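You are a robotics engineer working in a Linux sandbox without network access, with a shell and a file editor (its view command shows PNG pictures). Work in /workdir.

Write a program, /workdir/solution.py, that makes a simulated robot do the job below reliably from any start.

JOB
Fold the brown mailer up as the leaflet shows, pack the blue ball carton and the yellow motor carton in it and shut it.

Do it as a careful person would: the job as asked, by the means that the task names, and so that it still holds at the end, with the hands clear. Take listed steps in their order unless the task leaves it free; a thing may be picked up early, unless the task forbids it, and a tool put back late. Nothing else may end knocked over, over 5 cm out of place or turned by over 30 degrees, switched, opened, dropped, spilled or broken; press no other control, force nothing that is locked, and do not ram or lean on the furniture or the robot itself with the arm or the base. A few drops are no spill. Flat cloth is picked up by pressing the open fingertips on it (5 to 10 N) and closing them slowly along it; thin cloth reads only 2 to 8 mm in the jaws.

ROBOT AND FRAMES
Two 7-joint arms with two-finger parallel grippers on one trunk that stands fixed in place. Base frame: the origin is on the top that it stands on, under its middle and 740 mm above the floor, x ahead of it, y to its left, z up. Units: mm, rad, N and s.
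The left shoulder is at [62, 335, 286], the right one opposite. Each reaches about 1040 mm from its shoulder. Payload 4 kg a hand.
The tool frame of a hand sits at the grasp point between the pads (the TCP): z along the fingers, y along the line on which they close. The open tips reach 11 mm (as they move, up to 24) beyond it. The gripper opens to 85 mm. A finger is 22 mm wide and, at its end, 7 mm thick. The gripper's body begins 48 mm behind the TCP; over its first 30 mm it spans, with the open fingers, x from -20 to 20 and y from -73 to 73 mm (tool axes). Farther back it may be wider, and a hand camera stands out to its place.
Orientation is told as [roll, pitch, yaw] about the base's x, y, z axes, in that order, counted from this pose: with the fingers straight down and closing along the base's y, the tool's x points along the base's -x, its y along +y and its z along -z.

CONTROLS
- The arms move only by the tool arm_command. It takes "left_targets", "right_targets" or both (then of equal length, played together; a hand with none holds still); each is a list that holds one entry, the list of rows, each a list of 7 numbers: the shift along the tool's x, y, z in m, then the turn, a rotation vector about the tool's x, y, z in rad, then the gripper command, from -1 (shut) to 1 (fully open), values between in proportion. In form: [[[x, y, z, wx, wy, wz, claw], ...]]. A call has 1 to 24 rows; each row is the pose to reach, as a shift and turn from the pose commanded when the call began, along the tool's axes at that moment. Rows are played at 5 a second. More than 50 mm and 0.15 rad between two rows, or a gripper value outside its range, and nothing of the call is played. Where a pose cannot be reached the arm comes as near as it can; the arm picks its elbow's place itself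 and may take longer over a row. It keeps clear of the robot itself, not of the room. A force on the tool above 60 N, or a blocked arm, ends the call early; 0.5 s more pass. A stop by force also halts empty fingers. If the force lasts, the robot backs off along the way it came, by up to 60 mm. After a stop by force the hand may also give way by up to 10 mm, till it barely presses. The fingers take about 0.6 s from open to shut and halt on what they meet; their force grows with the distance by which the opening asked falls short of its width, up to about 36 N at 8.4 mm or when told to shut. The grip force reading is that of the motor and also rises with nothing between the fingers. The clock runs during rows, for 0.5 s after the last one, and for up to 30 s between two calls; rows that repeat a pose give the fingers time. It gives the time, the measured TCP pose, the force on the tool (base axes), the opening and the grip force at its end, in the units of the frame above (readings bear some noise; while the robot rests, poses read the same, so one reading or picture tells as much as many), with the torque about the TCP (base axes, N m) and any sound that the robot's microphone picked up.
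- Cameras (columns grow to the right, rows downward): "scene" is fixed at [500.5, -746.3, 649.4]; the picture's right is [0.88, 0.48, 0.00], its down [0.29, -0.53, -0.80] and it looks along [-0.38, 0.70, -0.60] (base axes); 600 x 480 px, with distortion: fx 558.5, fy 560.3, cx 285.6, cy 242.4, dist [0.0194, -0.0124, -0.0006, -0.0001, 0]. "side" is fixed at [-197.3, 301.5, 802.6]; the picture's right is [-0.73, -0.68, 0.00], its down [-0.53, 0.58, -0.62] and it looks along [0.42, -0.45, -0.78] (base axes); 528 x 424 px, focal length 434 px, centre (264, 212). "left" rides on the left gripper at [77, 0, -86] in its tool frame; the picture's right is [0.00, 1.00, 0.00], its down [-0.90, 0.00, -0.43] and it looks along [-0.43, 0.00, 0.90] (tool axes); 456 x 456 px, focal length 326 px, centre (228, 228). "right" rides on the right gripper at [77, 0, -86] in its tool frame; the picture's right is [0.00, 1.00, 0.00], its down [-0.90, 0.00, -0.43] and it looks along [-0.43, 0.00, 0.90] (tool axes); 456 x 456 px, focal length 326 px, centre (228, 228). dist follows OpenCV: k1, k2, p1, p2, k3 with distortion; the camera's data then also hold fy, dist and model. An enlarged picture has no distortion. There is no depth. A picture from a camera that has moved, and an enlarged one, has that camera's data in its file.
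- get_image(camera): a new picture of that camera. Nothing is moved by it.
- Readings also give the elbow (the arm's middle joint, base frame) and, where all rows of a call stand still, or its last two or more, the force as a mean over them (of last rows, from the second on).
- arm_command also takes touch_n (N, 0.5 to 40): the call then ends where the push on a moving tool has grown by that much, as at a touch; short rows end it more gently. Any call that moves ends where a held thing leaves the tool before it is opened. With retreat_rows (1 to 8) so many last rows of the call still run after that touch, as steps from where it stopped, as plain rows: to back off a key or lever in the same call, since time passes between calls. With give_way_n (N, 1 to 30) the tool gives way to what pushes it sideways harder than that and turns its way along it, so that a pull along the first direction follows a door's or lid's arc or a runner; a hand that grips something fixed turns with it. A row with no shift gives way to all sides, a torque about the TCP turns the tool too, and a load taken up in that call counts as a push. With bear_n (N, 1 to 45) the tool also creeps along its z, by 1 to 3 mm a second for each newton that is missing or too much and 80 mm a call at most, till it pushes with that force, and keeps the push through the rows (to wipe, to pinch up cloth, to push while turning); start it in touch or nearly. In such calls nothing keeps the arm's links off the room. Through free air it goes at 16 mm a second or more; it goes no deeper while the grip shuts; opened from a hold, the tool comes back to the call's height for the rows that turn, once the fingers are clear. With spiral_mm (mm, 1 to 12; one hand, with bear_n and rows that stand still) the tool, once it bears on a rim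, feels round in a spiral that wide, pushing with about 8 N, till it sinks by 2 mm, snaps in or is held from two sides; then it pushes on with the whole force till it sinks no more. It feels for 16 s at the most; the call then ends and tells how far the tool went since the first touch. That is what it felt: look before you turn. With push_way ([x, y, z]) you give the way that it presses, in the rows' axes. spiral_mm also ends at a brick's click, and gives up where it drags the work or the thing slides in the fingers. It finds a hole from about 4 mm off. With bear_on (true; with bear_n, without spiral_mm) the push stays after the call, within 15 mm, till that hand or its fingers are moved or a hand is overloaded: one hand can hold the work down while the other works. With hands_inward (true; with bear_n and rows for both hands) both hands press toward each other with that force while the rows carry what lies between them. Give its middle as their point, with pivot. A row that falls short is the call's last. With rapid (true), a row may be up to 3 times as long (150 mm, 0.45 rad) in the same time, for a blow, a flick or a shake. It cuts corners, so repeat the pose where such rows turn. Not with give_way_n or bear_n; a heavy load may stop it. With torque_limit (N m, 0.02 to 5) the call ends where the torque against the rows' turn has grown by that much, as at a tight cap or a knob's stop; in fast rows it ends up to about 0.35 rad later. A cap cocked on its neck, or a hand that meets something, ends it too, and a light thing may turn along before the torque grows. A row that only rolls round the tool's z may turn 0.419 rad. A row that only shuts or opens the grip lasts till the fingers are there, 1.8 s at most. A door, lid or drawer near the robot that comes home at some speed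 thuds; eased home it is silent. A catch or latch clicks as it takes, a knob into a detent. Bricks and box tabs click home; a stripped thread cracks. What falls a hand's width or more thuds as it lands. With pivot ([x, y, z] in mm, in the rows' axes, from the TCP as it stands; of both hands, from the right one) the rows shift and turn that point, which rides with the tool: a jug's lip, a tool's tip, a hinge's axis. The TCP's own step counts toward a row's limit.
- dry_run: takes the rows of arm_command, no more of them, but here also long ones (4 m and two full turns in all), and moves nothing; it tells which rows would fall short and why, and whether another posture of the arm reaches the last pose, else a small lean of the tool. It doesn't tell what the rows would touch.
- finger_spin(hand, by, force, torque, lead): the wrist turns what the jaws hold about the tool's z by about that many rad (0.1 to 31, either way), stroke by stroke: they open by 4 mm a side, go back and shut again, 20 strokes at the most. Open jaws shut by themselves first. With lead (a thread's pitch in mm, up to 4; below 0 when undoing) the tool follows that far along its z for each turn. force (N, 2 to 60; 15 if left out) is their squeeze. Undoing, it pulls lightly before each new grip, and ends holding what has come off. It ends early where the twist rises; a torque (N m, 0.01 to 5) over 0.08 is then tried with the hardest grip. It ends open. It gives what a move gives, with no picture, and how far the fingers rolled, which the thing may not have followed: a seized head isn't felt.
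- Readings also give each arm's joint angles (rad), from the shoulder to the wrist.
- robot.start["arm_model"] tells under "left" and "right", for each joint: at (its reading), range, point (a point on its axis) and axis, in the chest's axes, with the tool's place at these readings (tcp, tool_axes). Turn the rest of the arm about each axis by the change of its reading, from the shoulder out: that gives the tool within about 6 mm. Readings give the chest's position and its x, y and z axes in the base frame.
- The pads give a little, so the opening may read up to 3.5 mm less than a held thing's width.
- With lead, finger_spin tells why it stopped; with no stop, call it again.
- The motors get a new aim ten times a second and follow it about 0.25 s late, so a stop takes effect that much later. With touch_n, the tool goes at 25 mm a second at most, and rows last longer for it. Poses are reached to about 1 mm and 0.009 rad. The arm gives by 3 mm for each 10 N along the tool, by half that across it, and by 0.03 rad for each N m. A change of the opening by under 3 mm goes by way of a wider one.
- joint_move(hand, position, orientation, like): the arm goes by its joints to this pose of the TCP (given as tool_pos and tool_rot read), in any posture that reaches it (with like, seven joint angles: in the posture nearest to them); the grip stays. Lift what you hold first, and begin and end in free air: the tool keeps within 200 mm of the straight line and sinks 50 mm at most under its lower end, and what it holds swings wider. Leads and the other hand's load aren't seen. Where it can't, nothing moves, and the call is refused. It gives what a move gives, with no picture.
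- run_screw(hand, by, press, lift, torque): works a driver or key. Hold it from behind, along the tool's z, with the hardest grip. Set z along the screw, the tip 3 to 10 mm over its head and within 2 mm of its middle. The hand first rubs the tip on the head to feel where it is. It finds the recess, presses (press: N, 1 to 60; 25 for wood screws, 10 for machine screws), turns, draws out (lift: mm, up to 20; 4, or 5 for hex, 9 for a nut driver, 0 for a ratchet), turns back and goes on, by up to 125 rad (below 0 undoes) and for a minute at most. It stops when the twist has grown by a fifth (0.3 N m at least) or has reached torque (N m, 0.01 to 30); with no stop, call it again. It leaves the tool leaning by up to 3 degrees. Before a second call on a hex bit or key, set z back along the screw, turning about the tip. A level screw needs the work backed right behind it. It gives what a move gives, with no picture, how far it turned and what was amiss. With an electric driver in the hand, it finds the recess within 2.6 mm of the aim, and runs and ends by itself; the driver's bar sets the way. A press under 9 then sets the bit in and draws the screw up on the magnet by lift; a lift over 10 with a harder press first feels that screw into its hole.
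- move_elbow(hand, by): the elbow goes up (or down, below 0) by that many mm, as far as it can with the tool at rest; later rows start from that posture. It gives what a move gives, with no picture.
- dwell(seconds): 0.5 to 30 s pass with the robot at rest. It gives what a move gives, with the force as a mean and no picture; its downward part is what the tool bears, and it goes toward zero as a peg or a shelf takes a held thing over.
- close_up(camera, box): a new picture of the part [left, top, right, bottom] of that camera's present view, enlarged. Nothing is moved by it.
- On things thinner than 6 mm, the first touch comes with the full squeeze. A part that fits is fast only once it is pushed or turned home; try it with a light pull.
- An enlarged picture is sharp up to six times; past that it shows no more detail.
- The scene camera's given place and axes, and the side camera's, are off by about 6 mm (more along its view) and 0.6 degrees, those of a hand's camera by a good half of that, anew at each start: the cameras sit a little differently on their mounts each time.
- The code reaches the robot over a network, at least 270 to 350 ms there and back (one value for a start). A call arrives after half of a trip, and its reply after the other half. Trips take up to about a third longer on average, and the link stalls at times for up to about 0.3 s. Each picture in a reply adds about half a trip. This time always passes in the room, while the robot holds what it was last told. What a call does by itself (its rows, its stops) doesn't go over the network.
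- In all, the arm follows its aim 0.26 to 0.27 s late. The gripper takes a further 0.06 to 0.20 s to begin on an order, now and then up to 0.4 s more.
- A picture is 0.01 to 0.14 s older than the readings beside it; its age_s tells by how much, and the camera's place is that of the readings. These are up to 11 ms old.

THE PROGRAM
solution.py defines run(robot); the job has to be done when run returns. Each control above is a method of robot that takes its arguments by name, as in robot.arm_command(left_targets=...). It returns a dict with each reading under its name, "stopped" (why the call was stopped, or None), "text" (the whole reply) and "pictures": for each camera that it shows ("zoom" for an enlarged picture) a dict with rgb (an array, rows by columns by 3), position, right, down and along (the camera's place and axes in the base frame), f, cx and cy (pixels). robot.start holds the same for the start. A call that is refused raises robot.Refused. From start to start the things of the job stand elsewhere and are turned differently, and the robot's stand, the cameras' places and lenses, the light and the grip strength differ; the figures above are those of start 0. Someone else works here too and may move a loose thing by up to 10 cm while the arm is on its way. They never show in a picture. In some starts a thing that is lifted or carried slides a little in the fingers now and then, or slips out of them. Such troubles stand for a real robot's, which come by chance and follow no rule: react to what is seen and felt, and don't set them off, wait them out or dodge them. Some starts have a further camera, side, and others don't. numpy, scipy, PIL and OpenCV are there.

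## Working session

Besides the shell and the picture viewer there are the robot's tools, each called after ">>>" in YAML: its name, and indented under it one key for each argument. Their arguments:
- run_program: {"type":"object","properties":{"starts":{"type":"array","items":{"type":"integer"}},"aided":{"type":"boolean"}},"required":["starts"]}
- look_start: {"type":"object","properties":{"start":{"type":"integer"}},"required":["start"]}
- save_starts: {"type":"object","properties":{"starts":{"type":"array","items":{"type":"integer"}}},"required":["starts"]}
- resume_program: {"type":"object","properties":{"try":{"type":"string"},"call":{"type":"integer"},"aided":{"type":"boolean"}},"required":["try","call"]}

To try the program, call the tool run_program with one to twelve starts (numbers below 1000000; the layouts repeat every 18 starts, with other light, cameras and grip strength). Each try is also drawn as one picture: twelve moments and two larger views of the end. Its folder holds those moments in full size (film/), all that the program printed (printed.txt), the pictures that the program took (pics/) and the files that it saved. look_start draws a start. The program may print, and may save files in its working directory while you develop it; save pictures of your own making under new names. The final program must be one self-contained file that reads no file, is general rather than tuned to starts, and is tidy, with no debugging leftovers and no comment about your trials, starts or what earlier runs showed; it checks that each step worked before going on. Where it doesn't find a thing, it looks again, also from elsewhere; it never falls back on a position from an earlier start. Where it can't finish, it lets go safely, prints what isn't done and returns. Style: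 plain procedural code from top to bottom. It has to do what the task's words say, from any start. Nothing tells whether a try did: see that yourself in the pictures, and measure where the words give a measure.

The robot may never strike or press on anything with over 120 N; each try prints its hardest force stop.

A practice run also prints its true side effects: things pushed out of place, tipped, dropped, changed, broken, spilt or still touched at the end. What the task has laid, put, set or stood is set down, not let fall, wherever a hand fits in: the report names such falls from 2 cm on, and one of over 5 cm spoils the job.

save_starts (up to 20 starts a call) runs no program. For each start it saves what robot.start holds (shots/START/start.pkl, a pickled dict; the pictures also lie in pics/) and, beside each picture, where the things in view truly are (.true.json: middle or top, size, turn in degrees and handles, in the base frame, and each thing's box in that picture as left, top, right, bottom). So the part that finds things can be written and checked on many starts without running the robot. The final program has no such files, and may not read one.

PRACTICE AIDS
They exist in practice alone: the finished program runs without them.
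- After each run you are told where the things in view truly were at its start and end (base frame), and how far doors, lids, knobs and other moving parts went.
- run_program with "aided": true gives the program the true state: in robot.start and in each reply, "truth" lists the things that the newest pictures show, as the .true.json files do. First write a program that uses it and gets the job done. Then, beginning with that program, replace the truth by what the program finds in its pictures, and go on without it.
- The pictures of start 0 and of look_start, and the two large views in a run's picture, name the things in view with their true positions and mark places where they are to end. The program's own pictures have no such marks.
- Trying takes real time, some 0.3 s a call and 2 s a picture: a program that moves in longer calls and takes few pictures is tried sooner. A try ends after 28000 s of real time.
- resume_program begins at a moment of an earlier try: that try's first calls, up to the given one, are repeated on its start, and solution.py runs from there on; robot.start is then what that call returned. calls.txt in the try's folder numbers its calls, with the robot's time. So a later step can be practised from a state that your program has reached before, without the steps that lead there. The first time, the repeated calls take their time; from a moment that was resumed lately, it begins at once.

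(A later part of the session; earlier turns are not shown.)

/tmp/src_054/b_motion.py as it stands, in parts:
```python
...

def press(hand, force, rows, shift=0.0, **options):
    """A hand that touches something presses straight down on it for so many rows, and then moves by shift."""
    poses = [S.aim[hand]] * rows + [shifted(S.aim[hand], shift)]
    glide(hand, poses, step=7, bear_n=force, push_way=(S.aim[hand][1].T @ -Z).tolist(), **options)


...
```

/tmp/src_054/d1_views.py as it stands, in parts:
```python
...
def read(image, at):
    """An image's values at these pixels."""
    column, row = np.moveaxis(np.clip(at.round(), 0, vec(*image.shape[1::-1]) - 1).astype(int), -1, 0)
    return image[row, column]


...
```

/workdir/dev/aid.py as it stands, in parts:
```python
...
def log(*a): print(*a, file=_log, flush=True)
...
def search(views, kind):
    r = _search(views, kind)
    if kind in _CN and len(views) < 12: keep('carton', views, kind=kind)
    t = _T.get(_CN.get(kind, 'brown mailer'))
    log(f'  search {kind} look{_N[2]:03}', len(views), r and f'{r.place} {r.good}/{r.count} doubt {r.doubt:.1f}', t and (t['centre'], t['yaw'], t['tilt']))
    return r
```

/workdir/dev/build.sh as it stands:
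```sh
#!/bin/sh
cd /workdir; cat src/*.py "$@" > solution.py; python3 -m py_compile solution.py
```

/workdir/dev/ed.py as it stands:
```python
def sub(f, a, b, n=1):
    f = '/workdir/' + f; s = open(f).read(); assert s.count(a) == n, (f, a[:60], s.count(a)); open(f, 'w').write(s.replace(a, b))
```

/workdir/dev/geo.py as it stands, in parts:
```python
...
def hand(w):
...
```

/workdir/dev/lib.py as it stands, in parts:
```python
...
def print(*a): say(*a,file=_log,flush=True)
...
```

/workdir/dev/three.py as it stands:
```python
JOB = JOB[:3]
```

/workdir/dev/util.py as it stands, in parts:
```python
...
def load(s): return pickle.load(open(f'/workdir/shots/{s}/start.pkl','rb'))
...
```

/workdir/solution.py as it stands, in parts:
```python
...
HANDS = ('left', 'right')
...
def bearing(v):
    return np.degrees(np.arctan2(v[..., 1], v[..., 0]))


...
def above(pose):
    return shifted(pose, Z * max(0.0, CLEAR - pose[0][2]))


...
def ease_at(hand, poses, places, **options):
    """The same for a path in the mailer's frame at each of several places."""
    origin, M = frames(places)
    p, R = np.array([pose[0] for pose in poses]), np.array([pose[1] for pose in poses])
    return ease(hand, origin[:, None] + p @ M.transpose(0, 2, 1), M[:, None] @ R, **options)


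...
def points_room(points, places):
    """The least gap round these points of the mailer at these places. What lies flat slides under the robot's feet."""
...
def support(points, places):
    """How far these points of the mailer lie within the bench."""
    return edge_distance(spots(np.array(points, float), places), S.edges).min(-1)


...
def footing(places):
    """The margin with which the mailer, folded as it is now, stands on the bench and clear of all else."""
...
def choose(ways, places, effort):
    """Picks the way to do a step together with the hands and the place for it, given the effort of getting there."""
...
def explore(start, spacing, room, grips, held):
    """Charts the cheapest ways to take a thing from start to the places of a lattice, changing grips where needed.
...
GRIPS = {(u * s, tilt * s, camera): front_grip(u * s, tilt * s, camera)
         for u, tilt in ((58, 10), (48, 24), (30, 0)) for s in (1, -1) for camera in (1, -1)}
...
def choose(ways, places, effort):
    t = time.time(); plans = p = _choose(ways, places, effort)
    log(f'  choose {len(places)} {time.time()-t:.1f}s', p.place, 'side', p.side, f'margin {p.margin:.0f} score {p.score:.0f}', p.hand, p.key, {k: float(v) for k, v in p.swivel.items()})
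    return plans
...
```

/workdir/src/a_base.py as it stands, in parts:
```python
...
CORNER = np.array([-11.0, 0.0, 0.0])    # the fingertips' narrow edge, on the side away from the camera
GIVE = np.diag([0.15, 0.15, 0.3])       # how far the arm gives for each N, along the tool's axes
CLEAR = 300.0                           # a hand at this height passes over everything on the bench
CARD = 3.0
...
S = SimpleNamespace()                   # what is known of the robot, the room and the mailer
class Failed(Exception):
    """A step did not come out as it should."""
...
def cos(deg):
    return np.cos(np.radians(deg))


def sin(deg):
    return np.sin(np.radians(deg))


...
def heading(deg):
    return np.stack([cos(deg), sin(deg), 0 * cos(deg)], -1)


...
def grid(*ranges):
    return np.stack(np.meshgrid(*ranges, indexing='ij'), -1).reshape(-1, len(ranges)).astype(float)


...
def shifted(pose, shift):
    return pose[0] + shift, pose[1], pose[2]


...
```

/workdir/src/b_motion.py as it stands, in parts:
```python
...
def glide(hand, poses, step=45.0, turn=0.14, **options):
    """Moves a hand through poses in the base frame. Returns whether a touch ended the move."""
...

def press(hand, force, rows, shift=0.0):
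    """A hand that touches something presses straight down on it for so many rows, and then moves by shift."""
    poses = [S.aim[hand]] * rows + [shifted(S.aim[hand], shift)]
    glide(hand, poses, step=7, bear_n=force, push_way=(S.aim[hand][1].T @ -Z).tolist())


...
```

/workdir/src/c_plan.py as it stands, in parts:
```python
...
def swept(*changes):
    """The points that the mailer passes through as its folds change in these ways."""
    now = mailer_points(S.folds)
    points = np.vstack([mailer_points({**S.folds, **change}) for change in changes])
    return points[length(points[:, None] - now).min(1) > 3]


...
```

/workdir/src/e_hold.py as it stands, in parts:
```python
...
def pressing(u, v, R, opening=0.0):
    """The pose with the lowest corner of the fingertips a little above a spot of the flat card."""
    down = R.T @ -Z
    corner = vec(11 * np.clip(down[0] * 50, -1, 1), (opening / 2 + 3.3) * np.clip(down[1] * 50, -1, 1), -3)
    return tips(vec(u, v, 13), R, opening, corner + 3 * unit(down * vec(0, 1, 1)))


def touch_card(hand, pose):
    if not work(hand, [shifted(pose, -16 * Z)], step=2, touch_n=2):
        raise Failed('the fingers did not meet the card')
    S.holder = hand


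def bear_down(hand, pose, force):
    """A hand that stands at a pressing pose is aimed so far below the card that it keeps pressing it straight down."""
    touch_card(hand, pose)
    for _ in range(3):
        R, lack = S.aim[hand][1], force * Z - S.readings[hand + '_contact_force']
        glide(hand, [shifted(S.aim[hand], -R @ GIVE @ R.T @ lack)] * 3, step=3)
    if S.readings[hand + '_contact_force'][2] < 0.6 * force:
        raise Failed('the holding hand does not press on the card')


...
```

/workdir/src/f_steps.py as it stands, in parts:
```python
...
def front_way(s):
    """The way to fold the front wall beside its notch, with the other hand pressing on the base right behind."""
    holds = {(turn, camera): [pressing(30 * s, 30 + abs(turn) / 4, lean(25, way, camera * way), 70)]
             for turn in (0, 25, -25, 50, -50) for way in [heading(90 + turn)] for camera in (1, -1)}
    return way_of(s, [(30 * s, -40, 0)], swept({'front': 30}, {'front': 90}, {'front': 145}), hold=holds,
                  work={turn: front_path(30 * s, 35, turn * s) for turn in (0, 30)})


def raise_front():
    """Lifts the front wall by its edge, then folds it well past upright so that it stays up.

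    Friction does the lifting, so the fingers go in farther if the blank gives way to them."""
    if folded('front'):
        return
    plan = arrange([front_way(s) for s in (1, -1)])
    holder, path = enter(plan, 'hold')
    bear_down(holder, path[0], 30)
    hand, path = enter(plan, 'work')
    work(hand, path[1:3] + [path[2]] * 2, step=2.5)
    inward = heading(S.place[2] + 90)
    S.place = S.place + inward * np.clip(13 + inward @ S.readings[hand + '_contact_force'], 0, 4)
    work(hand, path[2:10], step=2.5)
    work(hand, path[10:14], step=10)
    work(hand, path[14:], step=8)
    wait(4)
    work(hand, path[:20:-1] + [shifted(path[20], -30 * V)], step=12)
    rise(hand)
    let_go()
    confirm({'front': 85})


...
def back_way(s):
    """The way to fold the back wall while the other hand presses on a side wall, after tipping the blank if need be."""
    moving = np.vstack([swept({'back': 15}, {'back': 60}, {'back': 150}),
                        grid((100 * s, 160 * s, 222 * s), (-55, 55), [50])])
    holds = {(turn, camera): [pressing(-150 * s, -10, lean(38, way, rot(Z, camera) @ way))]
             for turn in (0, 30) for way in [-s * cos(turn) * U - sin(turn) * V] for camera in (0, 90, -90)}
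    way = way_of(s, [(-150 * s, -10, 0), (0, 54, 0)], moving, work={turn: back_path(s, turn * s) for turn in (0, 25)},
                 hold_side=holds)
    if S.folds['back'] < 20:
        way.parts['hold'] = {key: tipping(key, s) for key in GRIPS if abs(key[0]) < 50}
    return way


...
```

```bash
cd /workdir && for n in 90 1037 1033; do echo == $n; grep -B1 -e bear_down runs/061_start$n/log.txt | head -22 | sed -e 's/ q\[[^]]*\]//g; s/arm_c //; s/stopped in row.*//' | cut -c1-190; done
```

```text
== 90
#42 101/107 raise_front>enter>approach l tip[29 20 16] F[ 0.6 -1.2  0. ] w70.5  @229,-193,63  
#43 103/110 raise_front>bear_down>touch_card l tip[29 20  8] F[-0.5  0.2  1.2] w70.5  @229,-193,63 
#44 105/112 raise_front>bear_down l tip[27 18  7] F[-0.2  0.2 12.3] w70.9  @229,-194,63  
#45 107/114 raise_front>bear_down l tip[27 18  7] F[ 2.7  2.9 19.1] w72.0  @229,-194,63  
#46 108/116 raise_front>bear_down l tip[27 18  7] F[ 3.4  4.6 25.4] w73.3  @229,-194,63  
--
#95 236/241 raise_back>lift_lid l tip[ 37 -36  17] F[ 0.  -1.1  1.4] w50.4 front=93 back=3 lid=3 @314,-312,147 tilt4  
#96 237/243 lift_lid>bear_down>touch_card l tip[ 37 -37   8] F[ 0.3 -0.8  0.5] w50.1 front=94 back=4 lid=4 @313,-312,148 tilt3 
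#97 239/245 raise_back>lift_lid>bear_down l tip[ 35 -36   6] F[ 1.4 -1.5  4. ] w50.1 front=93 back=7 lid=5 @313,-312,148 tilt1  
#98 240/246 raise_back>lift_lid>bear_down l tip[ 35 -35   5] F[ 1.7 -0.6  6.4] w50.8 front=93 back=7 lid=6 @313,-313,148  
#99 242/248 raise_back>lift_lid>bear_down l tip[ 35 -33   4] F[1.3 1.5 8.7] w51.2 front=95 back=7 lid=6 @313,-313,148  
--
#121 296/297 raise_back>lift_lid l tip[ 36 -35  15] F[-0.2 -1.1  0.2] w50.1 front=91 back=3 lid=3 flap=2 @304,-313,144 tilt5  
#122 297/299 lift_lid>bear_down>touch_card l tip[ 36 -35   8] F[ 0.1 -0.2 -1. ] w50.1 front=93 back=4 lid=4 flap=2 @304,-313,144 tilt3 
#123 299/300 raise_back>lift_lid>bear_down l tip[ 35 -34   5] F[ 0.8 -1.   3.9] w50.1 front=91 back=7 lid=6 flap=2 @304,-313,144  
#124 300/302 raise_back>lift_lid>bear_down l tip[ 35 -34   4] F[ 1.9 -0.1  7.1] w50.6 front=91 back=7 lid=6 flap=2 @304,-313,144  
#125 302/304 raise_back>lift_lid>bear_down l tip[ 35 -32   3] F[ 3.3  1.  10.2] w51.3 front=93 back=7 lid=6 flap=2 @304,-313,143  
--
#151 361/360 raise_back>lift_lid l tip[ 37 -38  15] F[ 0.3 -0.5  0.6] w50.0 front=93 back=3 lid=3 @328,-343,138 tilt5  
#152 363/362 lift_lid>bear_down>touch_card l tip[ 37 -38   8] F[-0.2  0.2  0.1] w50.0 front=94 back=4 lid=4 @328,-343,138 tilt3 
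#153 364/363 raise_back>lift_lid>bear_down l tip[ 36 -37   6] F[ 0.1 -0.5  3.3] w50.0 front=94 back=6 lid=5 @328,-343,138 tilt1  
#154 366/365 raise_back>lift_lid>bear_down l tip[ 35 -36   4] F[ 2.3 -1.4  6.3] w50.3 front=94 back=7 lid=6 @328,-344,138  
== 1037
#71 164/169 raise_front>enter>approach l tip[-31  20  15] F[ 1.3  0.9 -0.1] w70.1  @-66,-182,-91  
#72 166/172 raise_front>bear_down>touch_card l tip[-32  20   8] F[-0.3  0.4  0.6] w70.1  @-66,-182,-91 
#73 168/174 raise_front>bear_down l tip[-31  20   7] F[-1.3  0.8 12. ] w72.4  @-66,-182,-91  
#74 170/176 raise_front>bear_down l tip[-30  20   7] F[-2.7  1.7 21.5] w73.2  @-66,-182,-91  
#75 171/177 raise_front>bear_down l tip[-30  20   7] F[-2.4  1.6 24.9] w74.1  @-66,-182,-91  
--
#158 435/406 raise_back>lift_lid r tip[-36 -37  19] F[-0.4 -3.   1.5] w51.3 front=95 back=3 lid=3 flap=2 @297,393,58 tilt4  
#159 436/407 lift_lid>bear_down>touch_card r tip[-35 -36  18] F[-0.3 -2.2  0.2] w50.7 front=96 back=3 lid=3 flap=2 @297,393,58 tilt4 
#160 437/409 raise_back>lift_lid>bear_down r tip[-36 -36  13] F[-1.  -0.2  1.2] w50.7 front=98 back=3 lid=3 flap=2 @297,393,57 tilt4  
#161 439/410 raise_back>lift_lid>bear_down r tip[-35 -36   9] F[-0.3 -1.4  1.5] w50.7 front=99 back=3 lid=3 flap=2 @297,393,57 tilt4  
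#162 441/412 raise_back>lift_lid>bear_down r tip[-35 -35   6] F[-1.  -2.2  4.3] w51.5 front=97 back=6 lid=5 flap=2 @296,393,57 tilt1  
--
#187 539/484 raise_back>lift_lid r tip[-38 -38  17] F[-0.7 -1.1  0. ] w50.6 front=92 back=3 lid=3 @286,360,45 tilt4  
#188 541/486 lift_lid>bear_down>touch_card r tip[-37 -38   8] F[-0.8 -1.6 -0.3] w50.6 front=93 back=5 lid=4 @286,359,44 tilt2 
#189 542/488 raise_back>lift_lid>bear_down r tip[-36 -37   5] F[-1.  -1.4  4.8] w50.6 front=92 back=7 lid=6 @286,360,44  
#190 544/489 raise_back>lift_lid>bear_down r tip[-36 -35   4] F[-2.  -1.2  7.8] w51.7 front=94 back=7 lid=6 @286,360,44  
#191 545/491 raise_back>lift_lid>bear_down r tip[-36 -34   4] F[-2.6  1.1  8.9] w52.6 front=95 back=7 lid=6 @286,360,44  
--
#217 644/566 raise_back>lift_lid r tip[-35 -36  16] F[ 1.1 -0.6  0.5] w50.7 front=94 back=3 lid=3 @282,395,58 tilt4  
#218 646/568 lift_lid>bear_down>touch_card r tip[-36 -36   8] F[ 0.4 -0.2  0.4] w50.7 front=97 back=4 lid=4 @282,395,58 tilt3 
#219 647/570 raise_back>lift_lid>bear_down r tip[-35 -36   6] F[-0.6 -0.4  2.6] w50.7 front=95 back=6 lid=5 @281,395,58 tilt1  
#220 649/572 raise_back>lift_lid>bear_down r tip[-33 -37   4] F[ 0.6 -0.4  5. ] w51.4 front=94 back=7 lid=6 @281,397,58  
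== 1033
#41 84/97 raise_front>enter>approach r tip[34 28 17] F[-0.3 -0.1 -0.1] w70.0  @265,201,96  
#42 86/99 raise_front>bear_down>touch_card r tip[34 27  8] F[-0.3  0.9  1. ] w70.5  @265,201,96 
#43 88/101 raise_front>bear_down r tip[34 27  7] F[-3.3  3.  11.5] w72.1  @265,201,96  
#44 89/103 raise_front>bear_down r tip[35 27  7] F[-3.9  3.2 19.8] w72.5  @265,201,96  
#45 91/104 raise_front>bear_down r tip[35 27  7] F[-5.1  4.5 22.9] w73.1  @265,201,96  
--
#94 211/213 raise_back>lift_lid r tip[ 36 -38  15] F[-0.3 -1.  -0.1] w50.3 front=88 back=3 lid=3 -t=9 @294,49,-23 tilt3  
#95 213/215 lift_lid>bear_down>touch_card r tip[ 36 -37   7] F[-0.2 -0.6  0.6] w50.3 front=90 back=4 lid=3 -t=9 @294,49,-23 tilt2 
#96 215/217 raise_back>lift_lid>bear_down r tip[ 36 -37   5] F[-0.1  0.2  5.8] w50.2 front=88 back=6 lid=5 -t=9 @294,49,-23  
#97 216/218 raise_back>lift_lid>bear_down r tip[ 36 -36   4] F[ 0.6  1.4 10.5] w50.9 front=90 back=6 lid=5 -t=9 @294,49,-23  
#98 218/220 raise_back>lift_lid>bear_down r tip[ 36 -34   3] F[ 0.4  1.9 13.4] w52.1 front=91 back=6 lid=5 -t=9 @294,49,-23  
--
#111 250/252 raise_back>enter>approach r tip[-141  -11   20] F[-0.3  0.6 -1.1] w0.2 HOLD l [ 29.7 199.8 117.1] F[-0.9 -0.   0.1] w0.1 front=82 back=46 @293,50,-22  
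#112 251/255 raise_back>bear_down>touch_card r tip[-141  -10    9] F[0.2 0.3 0.4] w0.2 HOLD l [ 29.7 199.8 117.1] F[-0.4 -0.3 -0.1] w0.1 front=82 back=46 @293,50,-22 
#113 253/257 raise_back>bear_down r tip[-141  -10    9] F[-3.1 -2.3 12.7] w0.2 front=82 back=46 @293,50,-22  
#114 254/258 raise_back>bear_down r tip[-141  -10    9] F[-2.7 -4.8 19.7] w0.2 front=82 back=46 @293,50,-22  
#115 255/260 raise_back>bear_down r tip[-141  -10    9] F[-1.8 -2.7 18.7] w0.2 front=82 back=46 @293,50,-22  
```

```bash
cd /workdir && for n in 1033 1036 1037 1019 1020 1023 96 99 90 103; do echo == $n; grep -e ' raise_front [lr] ' runs/061_start$n/log.txt | grep HOLD | head -3 | sed -e 's/ q\[[^]]*\]//g; s/arm_c raise_front//; s/stopped in row.*//' | cut -c1-190; done
```

```text
== 1033
#48 100/113  l tip[  31 -125    0] F[  2.4 -10.1   0. ] w0.1 HOLD r [35.4 26.6  6.9] F[-4.7  3.6 20.5] w73.1  @265,201,96  
#49 106/118  l tip[  30 -106   45] F[ 2.3 -9.7  4.8] w0.1 HOLD r [35.4 24.4  6.6] F[-5.4  4.5 22.6] w73.1 front=49 @264,201,96  
#50 109/120  l tip[ 30 -90  55] F[ 2.5 -5.2  6.3] w0.1 HOLD r [35.4 24.5  6.8] F[-5.6  5.6 21.8] w73.5 front=68 @264,201,96  
== 1036
#50 115/117  l tip[  30 -122    1] F[ 0.9 -9.2 -0.1] w0.0 HOLD r [40.9 38.3  6.6] F[-4.4  1.9 21.2] w73.2  @272,165,72  
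#51 123/123  l tip[ 30 -96  42] F[ 0.1  0.3 -0.5] w0.0 HOLD r [43.5 38.2  6.1] F[-1.3  4.7 18.6] w73.2 front=4 @267,168,71  
#52 125/125  l tip[ 30 -84  53] F[-0.5  0.3 -0.5] w0.0 HOLD r [43.6 38.2  6.1] F[-1.5  4.9 18.9] w73.2 front=4 @267,168,71  
== 1037
#81 199/206  r tip[ -31 -124    0] F[  2.4 -12.3  -0.3] w0.0 HOLD l [-30.3  21.4   6.4] F[-2.9  3.7 24. ] w74.6  @-64,-183,-92  
#82 206/211  r tip[ -32 -101   47] F[ 2.1 -7.6  6. ] w0.0 HOLD l [-30.5  21.5   6.5] F[-3.6  5.9 25. ] w74.6 front=53 @-63,-183,-92  
#83 208/213  r tip[-31 -87  53] F[-1.3 -3.5 -0.5] w0.0 HOLD l [-30.5  21.5   6.5] F[-3.5  5.5 23.7] w74.6 front=69 @-63,-183,-92  
== 1019
#81 205/204  r tip[ -31 -123    0] F[  1.5 -13.8   0.6] w0.0 HOLD l [-29.   22.5   6.6] F[-3.8  5.3 24.8] w75.6  @-51,-183,-92  
#82 211/209  r tip[ -31 -100   47] F[ 2.4 -8.   4.6] w0.0 HOLD l [-29.   22.9   6.6] F[-3.4  4.9 23.4] w75.6 front=53 @-51,-183,-92  
#83 213/211  r tip[-31 -87  55] F[-0.7 -5.   3.7] w0.0 HOLD l [-29.   22.9   6.6] F[-3.4  4.4 24.2] w75.6 front=67 @-51,-183,-92  
== 1020
#51 122/123  r tip[  30 -125    2] F[ -0.9 -11.6   0.5] w0.0 HOLD l [24.4 28.2  6.8] F[ 4.2  3.2 25.9] w72.2  @221,-204,99  
#52 130/128  r tip[  30 -103   48] F[-1.4 -8.8  4.7] w0.0 HOLD l [24.6 27.4  6.8] F[ 5.3  2.9 25.8] w72.4 front=51 @220,-204,99  
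#53 132/130  r tip[ 31 -89  57] F[-1.1 -5.8  4.6] w0.0 HOLD l [24.6 27.4  6.8] F[ 4.5  4.  24.8] w72.4 front=67 @220,-204,99  
== 1023
#83 226/235  r tip[ -32 -126    0] F[  2.2 -14.9  -0.3] w0.1 HOLD l [-28.9  21.7   6.7] F[-3.2  4.6 24.6] w72.0  @-61,-195,-90  
#84 233/241  r tip[ -32 -102   47] F[ 0.8 -9.7  6. ] w0.1 HOLD l [-28.7  22.4   6.9] F[-3.5  6.1 24.5] w72.0 front=52 @-60,-195,-90  
#85 235/243  r tip[-32 -86  54] F[-1.6 -4.2  0.5] w0.1 HOLD l [-28.7  22.4   6.9] F[-3.5  5.7 25. ] w72.0 front=70 @-60,-195,-90  
== 96
#62 156/143  r tip[  32 -123   -1] F[ -0.4 -16.6  -0.8] w0.1 HOLD l [30.1 21.2  6.4] F[ 1.4  8.9 22.3] w75.1  @235,-168,39  
#63 162/149  r tip[ 32 -99  47] F[ -1.5 -11.1   7.7] w0.1 HOLD l [30.  21.5  6.3] F[ 1.9  8.6 21.3] w75.1 front=52 @235,-167,39  
#64 165/151  r tip[ 32 -86  55] F[-0.8 -7.6  8.4] w0.1 HOLD l [30.  21.5  6.3] F[ 1.1  8.1 22.1] w75.1 front=67 @235,-167,39  
== 99
#50 108/116  l tip[ -31 -123    0] F[ 2.  -9.7  0.2] w0.0 HOLD r [-21.2  38.8   6.7] F[-4.3  1.  25. ] w72.2  @147,161,51  
#51 115/122  l tip[ -31 -104   44] F[ 2.8 -8.5  4.5] w0.0 HOLD r [-21.   36.7   6.3] F[-3.   2.5 23.2] w72.4 front=45 @145,164,51  
#52 118/124  l tip[-32 -88  56] F[ 0.2 -6.   5.4] w0.0 HOLD r [-21.   36.7   6.3] F[-4.4  2.1 22.8] w72.4 front=63 @145,164,51  
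== 90
#49 120/126  r tip[  30 -124    0] F[ -4.2 -14.1   0.2] w0.3 HOLD l [27.5 18.2  6.7] F[ 2.6  4.5 25. ] w73.5  @228,-194,63  
#50 128/132  r tip[  31 -102   47] F[ -3.1 -10.9   7. ] w0.3 HOLD l [27.5 18.5  6.6] F[ 2.3  5.6 24.4] w73.5 front=51 @228,-193,63  
#51 130/134  r tip[ 30 -88  56] F[-1.9 -6.5  7. ] w0.3 HOLD l [27.5 18.5  6.6] F[ 2.5  6.3 25.5] w73.5 front=66 @228,-193,63  
== 103
#59 141/140  r tip[  30 -123    0] F[ -1.2 -14.3   2. ] w0.1 HOLD l [24.9 27.2  6.5] F[ 1.9  7.7 23.1] w74.6  @210,-132,45  
#60 147/146  r tip[ 30 -99  45] F[-0.1 -6.5  2.5] w0.1 HOLD l [24.8 27.4  6.4] F[ 1.3  8.  22.6] w74.6 front=54 @210,-132,45  
#61 149/148  r tip[ 29 -86  52] F[ 0.4 -3.5 -1.1] w0.1 HOLD l [24.8 27.4  6.4] F[ 1.3  7.4 22.5] w74.6 front=68 @210,-132,45  
```

```bash
cd /workdir && awk '/== raise_front/{f=1} f' runs/061_start1019/log.txt | sed -n '28,75p' | sed -e 's/ q\[[^]]*\]//g; s/arm_c //; s/stopped in row.*//; s/raise_back>//' | cut -c1-200
```

```text
#124 371/330 arrange_folded>slide>lead l tip[201 135  27] F[ 0.4 -1.3  3. ] w2.6 front=90 @95,-58,61  
#125 374/332 arrange_folded>slide>lead l tip[213 201  28] F[-0.1  0.6  0.3] w2.6 front=90 @147,-31,88  
#126 377/334 arrange_folded>slide>lead l tip[218 232  27] F[ 0.6 -1.7  8.7] w2.6 front=90 @183,-18,106  
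  look011 ['sc', 'si'] 268/283 doubt 1.7 0.1s [ 0.7 -0.  -0. ] {}
#129 390/344 joint look>go_and_see>swing_to r tip[-136  134  321] F[ 0.3 -0.4  0.7] w30.2 front=90 @183,-18,106  
  look012 ['sc', 'si', 'ri'] 403/420 doubt 0.4 0.1s [ 0.2 -0.2 -0.1] {}
#131 394/346 take_hold>let_go>set_grip l tip[ 57 -53  28] F[-0.  -0.1  0.7] w29.9 front=82 @182,-18,106  
#132 395/348 slide>take_hold>let_go l tip[ 58 -53  76] F[0.3 0.  0.3] w29.9 front=82 @182,-18,106  
#133 396/350 take_hold>let_go>rise l tip[ 56 -54 277] F[ 0.2  0.8 -1. ] w29.9 front=82 @182,-18,106  
#134 398/354 joint park>travel>swing_to l tip[   7 -327  795] F[0.7 0.1 0. ] w29.9 front=82 @182,-18,106  
#135 404/367 joint take_hold>approach>swing_to r tip[-48 -69 278] F[-0.2  0.4 -0.3] w30.2 front=82 @182,-18,106  
  look013 ['sc', 'si', 'ri'] 396/406 doubt 0.4 0.2s [ 0.9  0.9 -0.3] {}
#139 408/371 slide>take_hold>approach r tip[-49 -70  82] F[-0.1  0.3 -0.4] w63.7 front=82 @182,-18,106  
#140 409/374 arrange_folded>slide>take_hold r tip[-49 -69  32] F[-0.3  0.2 -0.4] w63.7 front=82 @182,-18,106  
#141 411/376 arrange_folded>slide>take_hold r tip[-46 -54  27] F[0.1 0.2 0.2] w2.7 front=90 @183,-17,106  
#142 414/378 arrange_folded>slide>lead r tip[  5 -69  29] F[-0.9 -1.2  0. ] w2.7 front=89 @183,36,106 tilt1  
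#143 415/379 move_ arrange_folded>slide>lead r tip[  5 -68  29] F[-0.1 -0.2  0.5] w2.7 front=89 @183,36,106 tilt1  ['right hand out of reach, approached as far as the arm can: row 1']
#144 417/381 arrange_folded>slide>lead r tip[ 56 -82  28] F[-0.5 -0.5  0.3] w2.7 front=89 @183,88,106 tilt1  
#145 419/382 arrange_folded>slide>lead r tip[100 -89  30] F[ 0.5 -0.7  0. ] w2.7 front=88 @183,142,97 tilt1  
#146 422/384 arrange_folded>slide>lead r tip[141 -84  28] F[-0.1  0.2 -0.7] w2.7 front=89 @181,197,79  
#147 424/386 move_ arrange_folded>slide>lead r tip[141 -84  28] F[0.2 0.4 0.3] w2.7 front=89 @181,197,79 tilt1  ['right hand out of reach, approached as far as the arm can: row 1']
#148 427/387 arrange_folded>slide>lead r tip[ 192 -100   28] F[-0.3  0.1 -0.5] w2.7 front=89 @182,250,79  
#149 430/389 arrange_folded>slide>lead r tip[ 228 -129   29] F[0.2 0.  0. ] w2.7 front=89 @218,303,63 tilt1  
#150 435/392 move_ arrange_folded>slide>lead r tip[ 228 -130   29] F[-1.1 -0.2 -0.3] w2.7 front=89 @219,303,63 tilt1  ['right hand out of reach, approached as far as the arm can: row 1']
#151 437/394 arrange_folded>slide>lead r tip[ 263 -191   27] F[ 0.1 -0.1  0.9] w2.7 front=90 @273,355,59  
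#152 439/396 arrange_folded>slide>lead r tip[ 295 -211   28] F[0.1 0.4 0. ] w2.7 front=89 @291,394,52  
  look014 ['sc', 'si'] 76/76 doubt 3.2 0.1s [ 1.   1.2 -0.2] {}
#155 452/406 joint look>go_and_see>swing_to l tip[-49 219 266] F[-0.  -0.8  0. ] w29.9 front=89 @292,393,52  
  look015 ['sc', 'si', 'le'] 147/149 doubt 0.7 0.3s [ 0.2  0.9 -0.3] {}
#157 457/409 lift_lid r tip[-62 -59  49] F[-0.5  1.1  5.1] w3.2 front=76 -o=3 -t=8 -i=3 @280,384,54 tilt13  
#158 468/418 joint enter>approach>swing_to l tip[ 26 313 281] F[0.1 1.  0.6] w29.9 front=76 -o=3 -t=8 -i=3 @280,384,54 tilt13  
#159 471/421 lift_lid>enter>approach l tip[ 24 313  19] F[-1.2 -0.1 -0.4] w0.1 front=76 -o=3 -t=8 -i=3 @280,384,54 tilt13  
#160 473/422 lift_lid l tip[ 26 264   8] F[1.1 3.6 0.2] w0.1 front=77 -o=3 -t=7 -i=3 @283,382,53 tilt13  
#161 478/426 lift_lid r tip[-35 -37  17] F[-0.5 -0.5  0.6] w50.5 front=92 back=3 lid=3 @289,388,56 tilt4  
#162 480/429 lift_lid>bear_down>touch_card r tip[-37 -36   7] F[ 0.1 -0.4  0.3] w50.5 front=95 back=5 lid=5 @288,388,56 tilt1 
#163 481/431 lift_lid>bear_down r tip[-35 -36   5] F[ 0.3 -0.2  3.5] w50.5 front=94 back=7 lid=6 @288,388,56  
#164 483/432 lift_lid>bear_down r tip[-35 -34   4] F[-3.2  0.2  8.2] w51.0 front=95 back=7 lid=6 @288,388,56  
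#165 484/434 lift_lid>bear_down r tip[-35 -33   4] F[-2.7  0.4 10.9] w52.0 front=96 back=7 lid=6 @288,388,56  
#166 490/440 lift_lid l tip[  1 105 164] F[ 0.   1.4 -0.3] w0.1 front=96 back=39 lid=52 flap=4 -w=-10 @293,388,53  
#167 493/442 lift_lid l tip[-19  47 111] F[-0.   0.9  1.4] w0.1 front=96 back=27 lid=100 flap=2 -w=-10 @293,388,53  
#168 497/446 dwell lift_lid>wait front=96 back=27 lid=100 flap=2 -w=-10 @293,388,53  
#169 501/450 lift_lid l tip[ 23 199 116] F[-0.3  0.1  0.7] w0.1 front=96 back=18 lid=61 -w=-10 @293,388,53  
#170 503/452 lift_lid>let_go>set_grip r tip[-34 -36  12] F[ 0.8  0.3 -0.3] w80.0 front=82 back=16 lid=54 -w=-10 @292,390,52  
#171 504/453 lift_lid>let_go r tip[-39 -38  53] F[-0.2 -0.4 -0.3] w79.9 front=82 back=16 lid=54 -w=-9 @292,390,52  
#172 505/456 lift_lid>let_go>rise r tip[-37 -37 292] F[0.4 1.4 0.8] w79.9 front=82 back=16 lid=54 -w=-9 @292,390,52  
  look016 ['sc', 'si', 'le', 'ri'] 136/207 doubt 1.0 1.8s [0.4 0.  0. ] {'back': '29/16', 'lid': '-1/54', '-w': '1/-9'}
#177 513/466 joint look>go_and_see>swing_to r tip[-212  -63  276] F[0.3 0.5 0. ] w79.9 HOLD l [ 26.9 201.5 115.9] F[0.7 0.1 0.4] w0.1 front=82 back=16 lid=54 -w=-9 @292,390,52  
  look017 ['sc', 'si', 'le', 'ri', 'ri'] 214/307 doubt 0.7 1.1s [-0.4 -0.1  0.2] {'back': '29/16', 'lid': '-0/54', '-w': '0/-9'}
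```

```bash
cd /workdir && cat > /tmp/e.py <<'EOF'
import sys; sys.path.insert(0,'dev')
from ed import sub
sub('src/a_base.py', '''GIVE = np.diag([0.15, 0.15, 0.3])       # how far the arm gives for each N, along the tool's axes
''', '')
sub('src/e_hold.py', '''    """A hand that stands at a pressing pose is aimed so far below the card that it keeps pressing it straight down."""
    touch_card(hand, pose)
    for _ in range(3):
        R, lack = S.aim[hand][1], force * Z - S.readings[hand + '_contact_force']
        glide(hand, [shifted(S.aim[hand], -R @ GIVE @ R.T @ lack)] * 3, step=3)
    if S.readings[hand + '_contact_force'][2] < 0.6 * force:
        raise Failed('the holding hand does not press on the card')
''', '''    """A hand that stands at a pressing pose presses the card on the bench and keeps pressing."""
    touch_card(hand, pose)
    for _ in range(3):
        press(hand, force, 3, bear_on=True)
        if S.readings[hand + '_contact_force'][2] > 0.6 * force:
            return
    raise Failed('the holding hand does not press on the card')
''')
sub('src/b_motion.py', '''def press(hand, force, rows, shift=0.0):''', '''def press(hand, force, rows, shift=0.0, **options):''')
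sub('src/b_motion.py', '''push_way=(S.aim[hand][1].T @ -Z).tolist())''', '''push_way=(S.aim[hand][1].T @ -Z).tolist(), **options)''')
sub('src/f_steps.py', '''    bear_down(holder, path[0], 30)
''', '''    bear_down(holder, path[0], 32)
    along, inward = heading(S.place[2]), heading(S.place[2] + 90)
    press(holder, 32, 1, shift=0.6 * along * (along @ S.readings[holder + '_contact_force']), bear_on=True)
''')
sub('src/f_steps.py', '''    inward = heading(S.place[2] + 90)
    S.place''', '''    S.place''')
sub('src/f_steps.py', '''camera * way), 70)]''', '''camera * way), 66)]''')
EOF
python3 /tmp/e.py; python3 - <<'EOF'
import glob,re,numpy as np
# planned/looked place before lift_lid vs true place after bear_down
for f in sorted(glob.glob('/workdir/runs/0[456]*/log.txt')):
    L=open(f).read().split('\n')
    for i,l in enumerate(L):
        if re.search(r' (raise_back>)?lift_lid [lr] tip',l) and 'tilt' in l and 'lift_lid' not in L[i-1]:
            prev=[x for x in L[:i] if ' @' in x][-1]
            nxt=[x for x in L[i:i+25] if 'bear_down' in x and 'lift_lid' in x]
            if not nxt: continue
            g=lambda s: np.array(re.search(r'@(-?\d+),(-?\d+),(-?\d+)',s).groups(),float)
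            side=[x for x in L[:i] if 'choose' in x][-1]; s=int(re.search(r'side (-?\d)',side)[1])
            a,b=g(prev),g(nxt[-1]); c,sn=np.cos(np.radians(a[2])),np.sin(np.radians(a[2])); d=b-a
            print(f.split('/')[3][-8:], s, f'{s*(c*d[0]+sn*d[1]):.0f},{-sn*d[0]+c*d[1]:.0f},{s*((d[2]+180)%360-180):.0f}', re.search(r'margin (-?\d+)',side)[1], end=' | ')
            break
EOF
```

```text
_start55 -1 -6,2,5 35 | _start58 1 3,1,0 45 | _start60 1 -1,-2,1 34 | _start62 -1 -0,-2,3 40 | _start66 -1 -5,1,7 34 | _start67 1 -3,2,0 45 | _start70 -1 -1,-2,-0 41 | _start71 -1 -3,1,-0 39 | _start58 1 5,2,0 45 | _start72 -1 0,-1,-1 36 | _start74 -1 -0,0,-0 36 | _start76 1 -2,1,0 45 | _start78 1 0,1,0 29 | _start81 -1 -3,-1,-1 31 | _start82 1 -1,-1,0 39 | _start85 1 -6,-0,0 39 | _start86 -1 -2,-0,-1 40 | tart1015 1 1,-5,3 41 | tart1016 -1 -8,-1,5 29 | tart1020 -1 -4,-1,-1 33 | tart1020 -1 -5,-0,-1 41 | tart1016 -1 -9,3,6 38 | tart1019 1 -6,2,6 6 | tart1019 1 -6,0,4 8 | tart1020 -1 -8,-0,4 41 | start103 1 -2,1,0 45 | tart1036 1 -4,1,-1 38 | tart1037 1 -1,-2,4 11 | _start90 -1 -5,2,5 41 | _start96 1 3,4,1 32 | _start99 1 -4,-1,1 30 | 
```

```bash
cd /workdir && sh dev/build.sh && cat > dev/q12.py <<'EOF'
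import sys,pickle,glob,time
exec(open('/workdir/solution.py').read())
np.set_printoptions(suppress=True,precision=0,linewidth=200)
st=pickle.load(open('/workdir/shots/0/start.pkl','rb'))
_bw=back_way
def shifted_way(k):
    def f(s):
        w=_bw(s); w.moving=np.vstack([w.moving, w.moving-k*s*U*np.clip((w.moving[:,1:2]+54)/214,0,1)]); return w
    return f
for f in sys.argv[1:]:
    vars(S).update(pickle.load(open(f,'rb'))); S.readings=dict(st); S.model=st['arm_model']; S.shunned=[]
    print(f, S.place, [(round(float(bearing(w))),round(float(o))) for w,o in S.edges], {k:b[1][-4:] for k,b in S.blocks.items()})
    grips={(h,k):[above(g),g] for h in HANDS for k,g in GRIPS.items()}
    chart=explore(S.place,18,footing,grips,(None,None)); reached=np.isfinite(chart.cost[0])&(footing(chart.places)>8)
    for k in (0,20):
      for s in (1,-1):
        w=shifted_way(k)(s); p=choose([w],chart.places[reached],chart.cost[0,reached])
        parts={n:round(float(ease_at(p.hand[n],[above(p.path[n][0])]+p.path[n],p.place[None],drift=True)[0][0])) for n in p.path}
        print('  ',k,s,p.place,f'm{p.margin:.0f} sc{p.score:.0f}',p.hand['work'],'room',points_room(w.moving,p.place[None]),'sup',support(w.on_bench,p.place[None]),parts,p.key)
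EOF
ls runs/061_start1019/state* runs/061_start1037/state* runs/061_start1023/state*; python3 dev/q12.py runs/061_start1019/state095.pkl runs/061_start1037/state095.pkl
```

```text
runs/061_start1019/state036.pkl
runs/061_start1019/state095.pkl
runs/061_start1023/state036.pkl
runs/061_start1023/state097.pkl
runs/061_start1023/state212.pkl
runs/061_start1037/state035.pkl
runs/061_start1037/state095.pkl
runs/061_start1019/state095.pkl [ -50. -182.  -92.] [(179, 126), (-91, 785), (-1, 695), (89, 475)] {'things on the next table': array([-647.]), 'leaflet': array([-264.,  504.,  384.,   73.]), 1: array([ 270., -520.,  -70.,  690.])}
   0 1 [292. 394.  52.] m8 sc-56 left room [7.] sup [43.] {'work': 10, 'hold_side': 34, 'hold': 21} {'work': 25, 'hold_side': (30, -90), 'hold': (-48, -24, 1)}
   0 -1 [-50. 178.  43.] m-39 sc-820 left room [-7.] sup [35.] {'work': 6, 'hold_side': -39, 'hold': 16} {'work': 25, 'hold_side': (30, 90), 'hold': (30, 0, -1)}
   20 1 [310. 322.  25.] m6 sc-66 left room [4.] sup [98.] {'work': 6, 'hold_side': 32, 'hold': -33} {'work': 25, 'hold_side': (30, 0), 'hold': (-48, -24, -1)}
   20 -1 [166. -20.  88.] m-58 sc-1410 right room [-8.] sup [238.] {'work': -55, 'hold_side': -22, 'hold': 45} {'work': 25, 'hold_side': (30, 90), 'hold': (-48, -24, -1)}
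runs/061_start1037/state095.pkl [ -63. -183.  -92.] [(179, 124), (-91, 784), (-1, 694), (89, 475)] {'things on the next table': array([-647.]), 'leaflet': array([-264.,  503.,  397.,   75.]), 1: array([ 270., -520.,  -70.,  680.])}
   0 1 [297. 393.  52.] m11 sc-43 left room [7.] sup [44.] {'work': 12, 'hold_side': 38, 'hold': 16} {'work': 25, 'hold_side': (0, 0), 'hold': (-48, -24, 1)}
   0 -1 [153. -57.  79.] m-41 sc-871 right room [-6.] sup [225.] {'work': -39, 'hold_side': 10, 'hold': 45} {'work': 25, 'hold_side': (30, 90), 'hold': (30, 0, -1)}
   20 1 [315. 339.  25.] m6 sc-62 left room [16.] sup [81.] {'work': 6, 'hold_side': 22, 'hold': 19} {'work': 25, 'hold_side': (30, 0), 'hold': (-48, -24, -1)}
   20 -1 [153. -57.  79.] m-41 sc-871 right room [-7.] sup [225.] {'work': -39, 'hold_side': 10, 'hold': 45} {'work': 25, 'hold_side': (30, 90), 'hold': (30, 0, -1)}
```

```bash
cd /workdir && cat > /tmp/e.py <<'EOF'
import sys; sys.path.insert(0,'dev')
from ed import sub
sub('src/f_steps.py', '''    """The way to fold the back wall while the other hand presses on a side wall, after tipping the blank if need be."""
    moving = np.vstack([swept({'back': 15}, {'back': 60}, {'back': 150}),
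                        grid((100 * s, 160 * s, 222 * s), (-55, 55), [50])])
''', '''    """The way to fold the back wall while the other hand presses on a side wall, after tipping the blank if need be.

    Tipping lets the lid stray to the lower side, so it needs more room there."""
    rising = swept({'back': 15}, {'back': 60}, {'back': 150})
    moving = np.vstack([rising, rising - 16 * s * U, grid((100 * s, 160 * s, 222 * s), (-55, 55), [50])])
''')
EOF
python3 /tmp/e.py; sh dev/build.sh dev/aid.py dev/three.py
```

```text
(no output)
```

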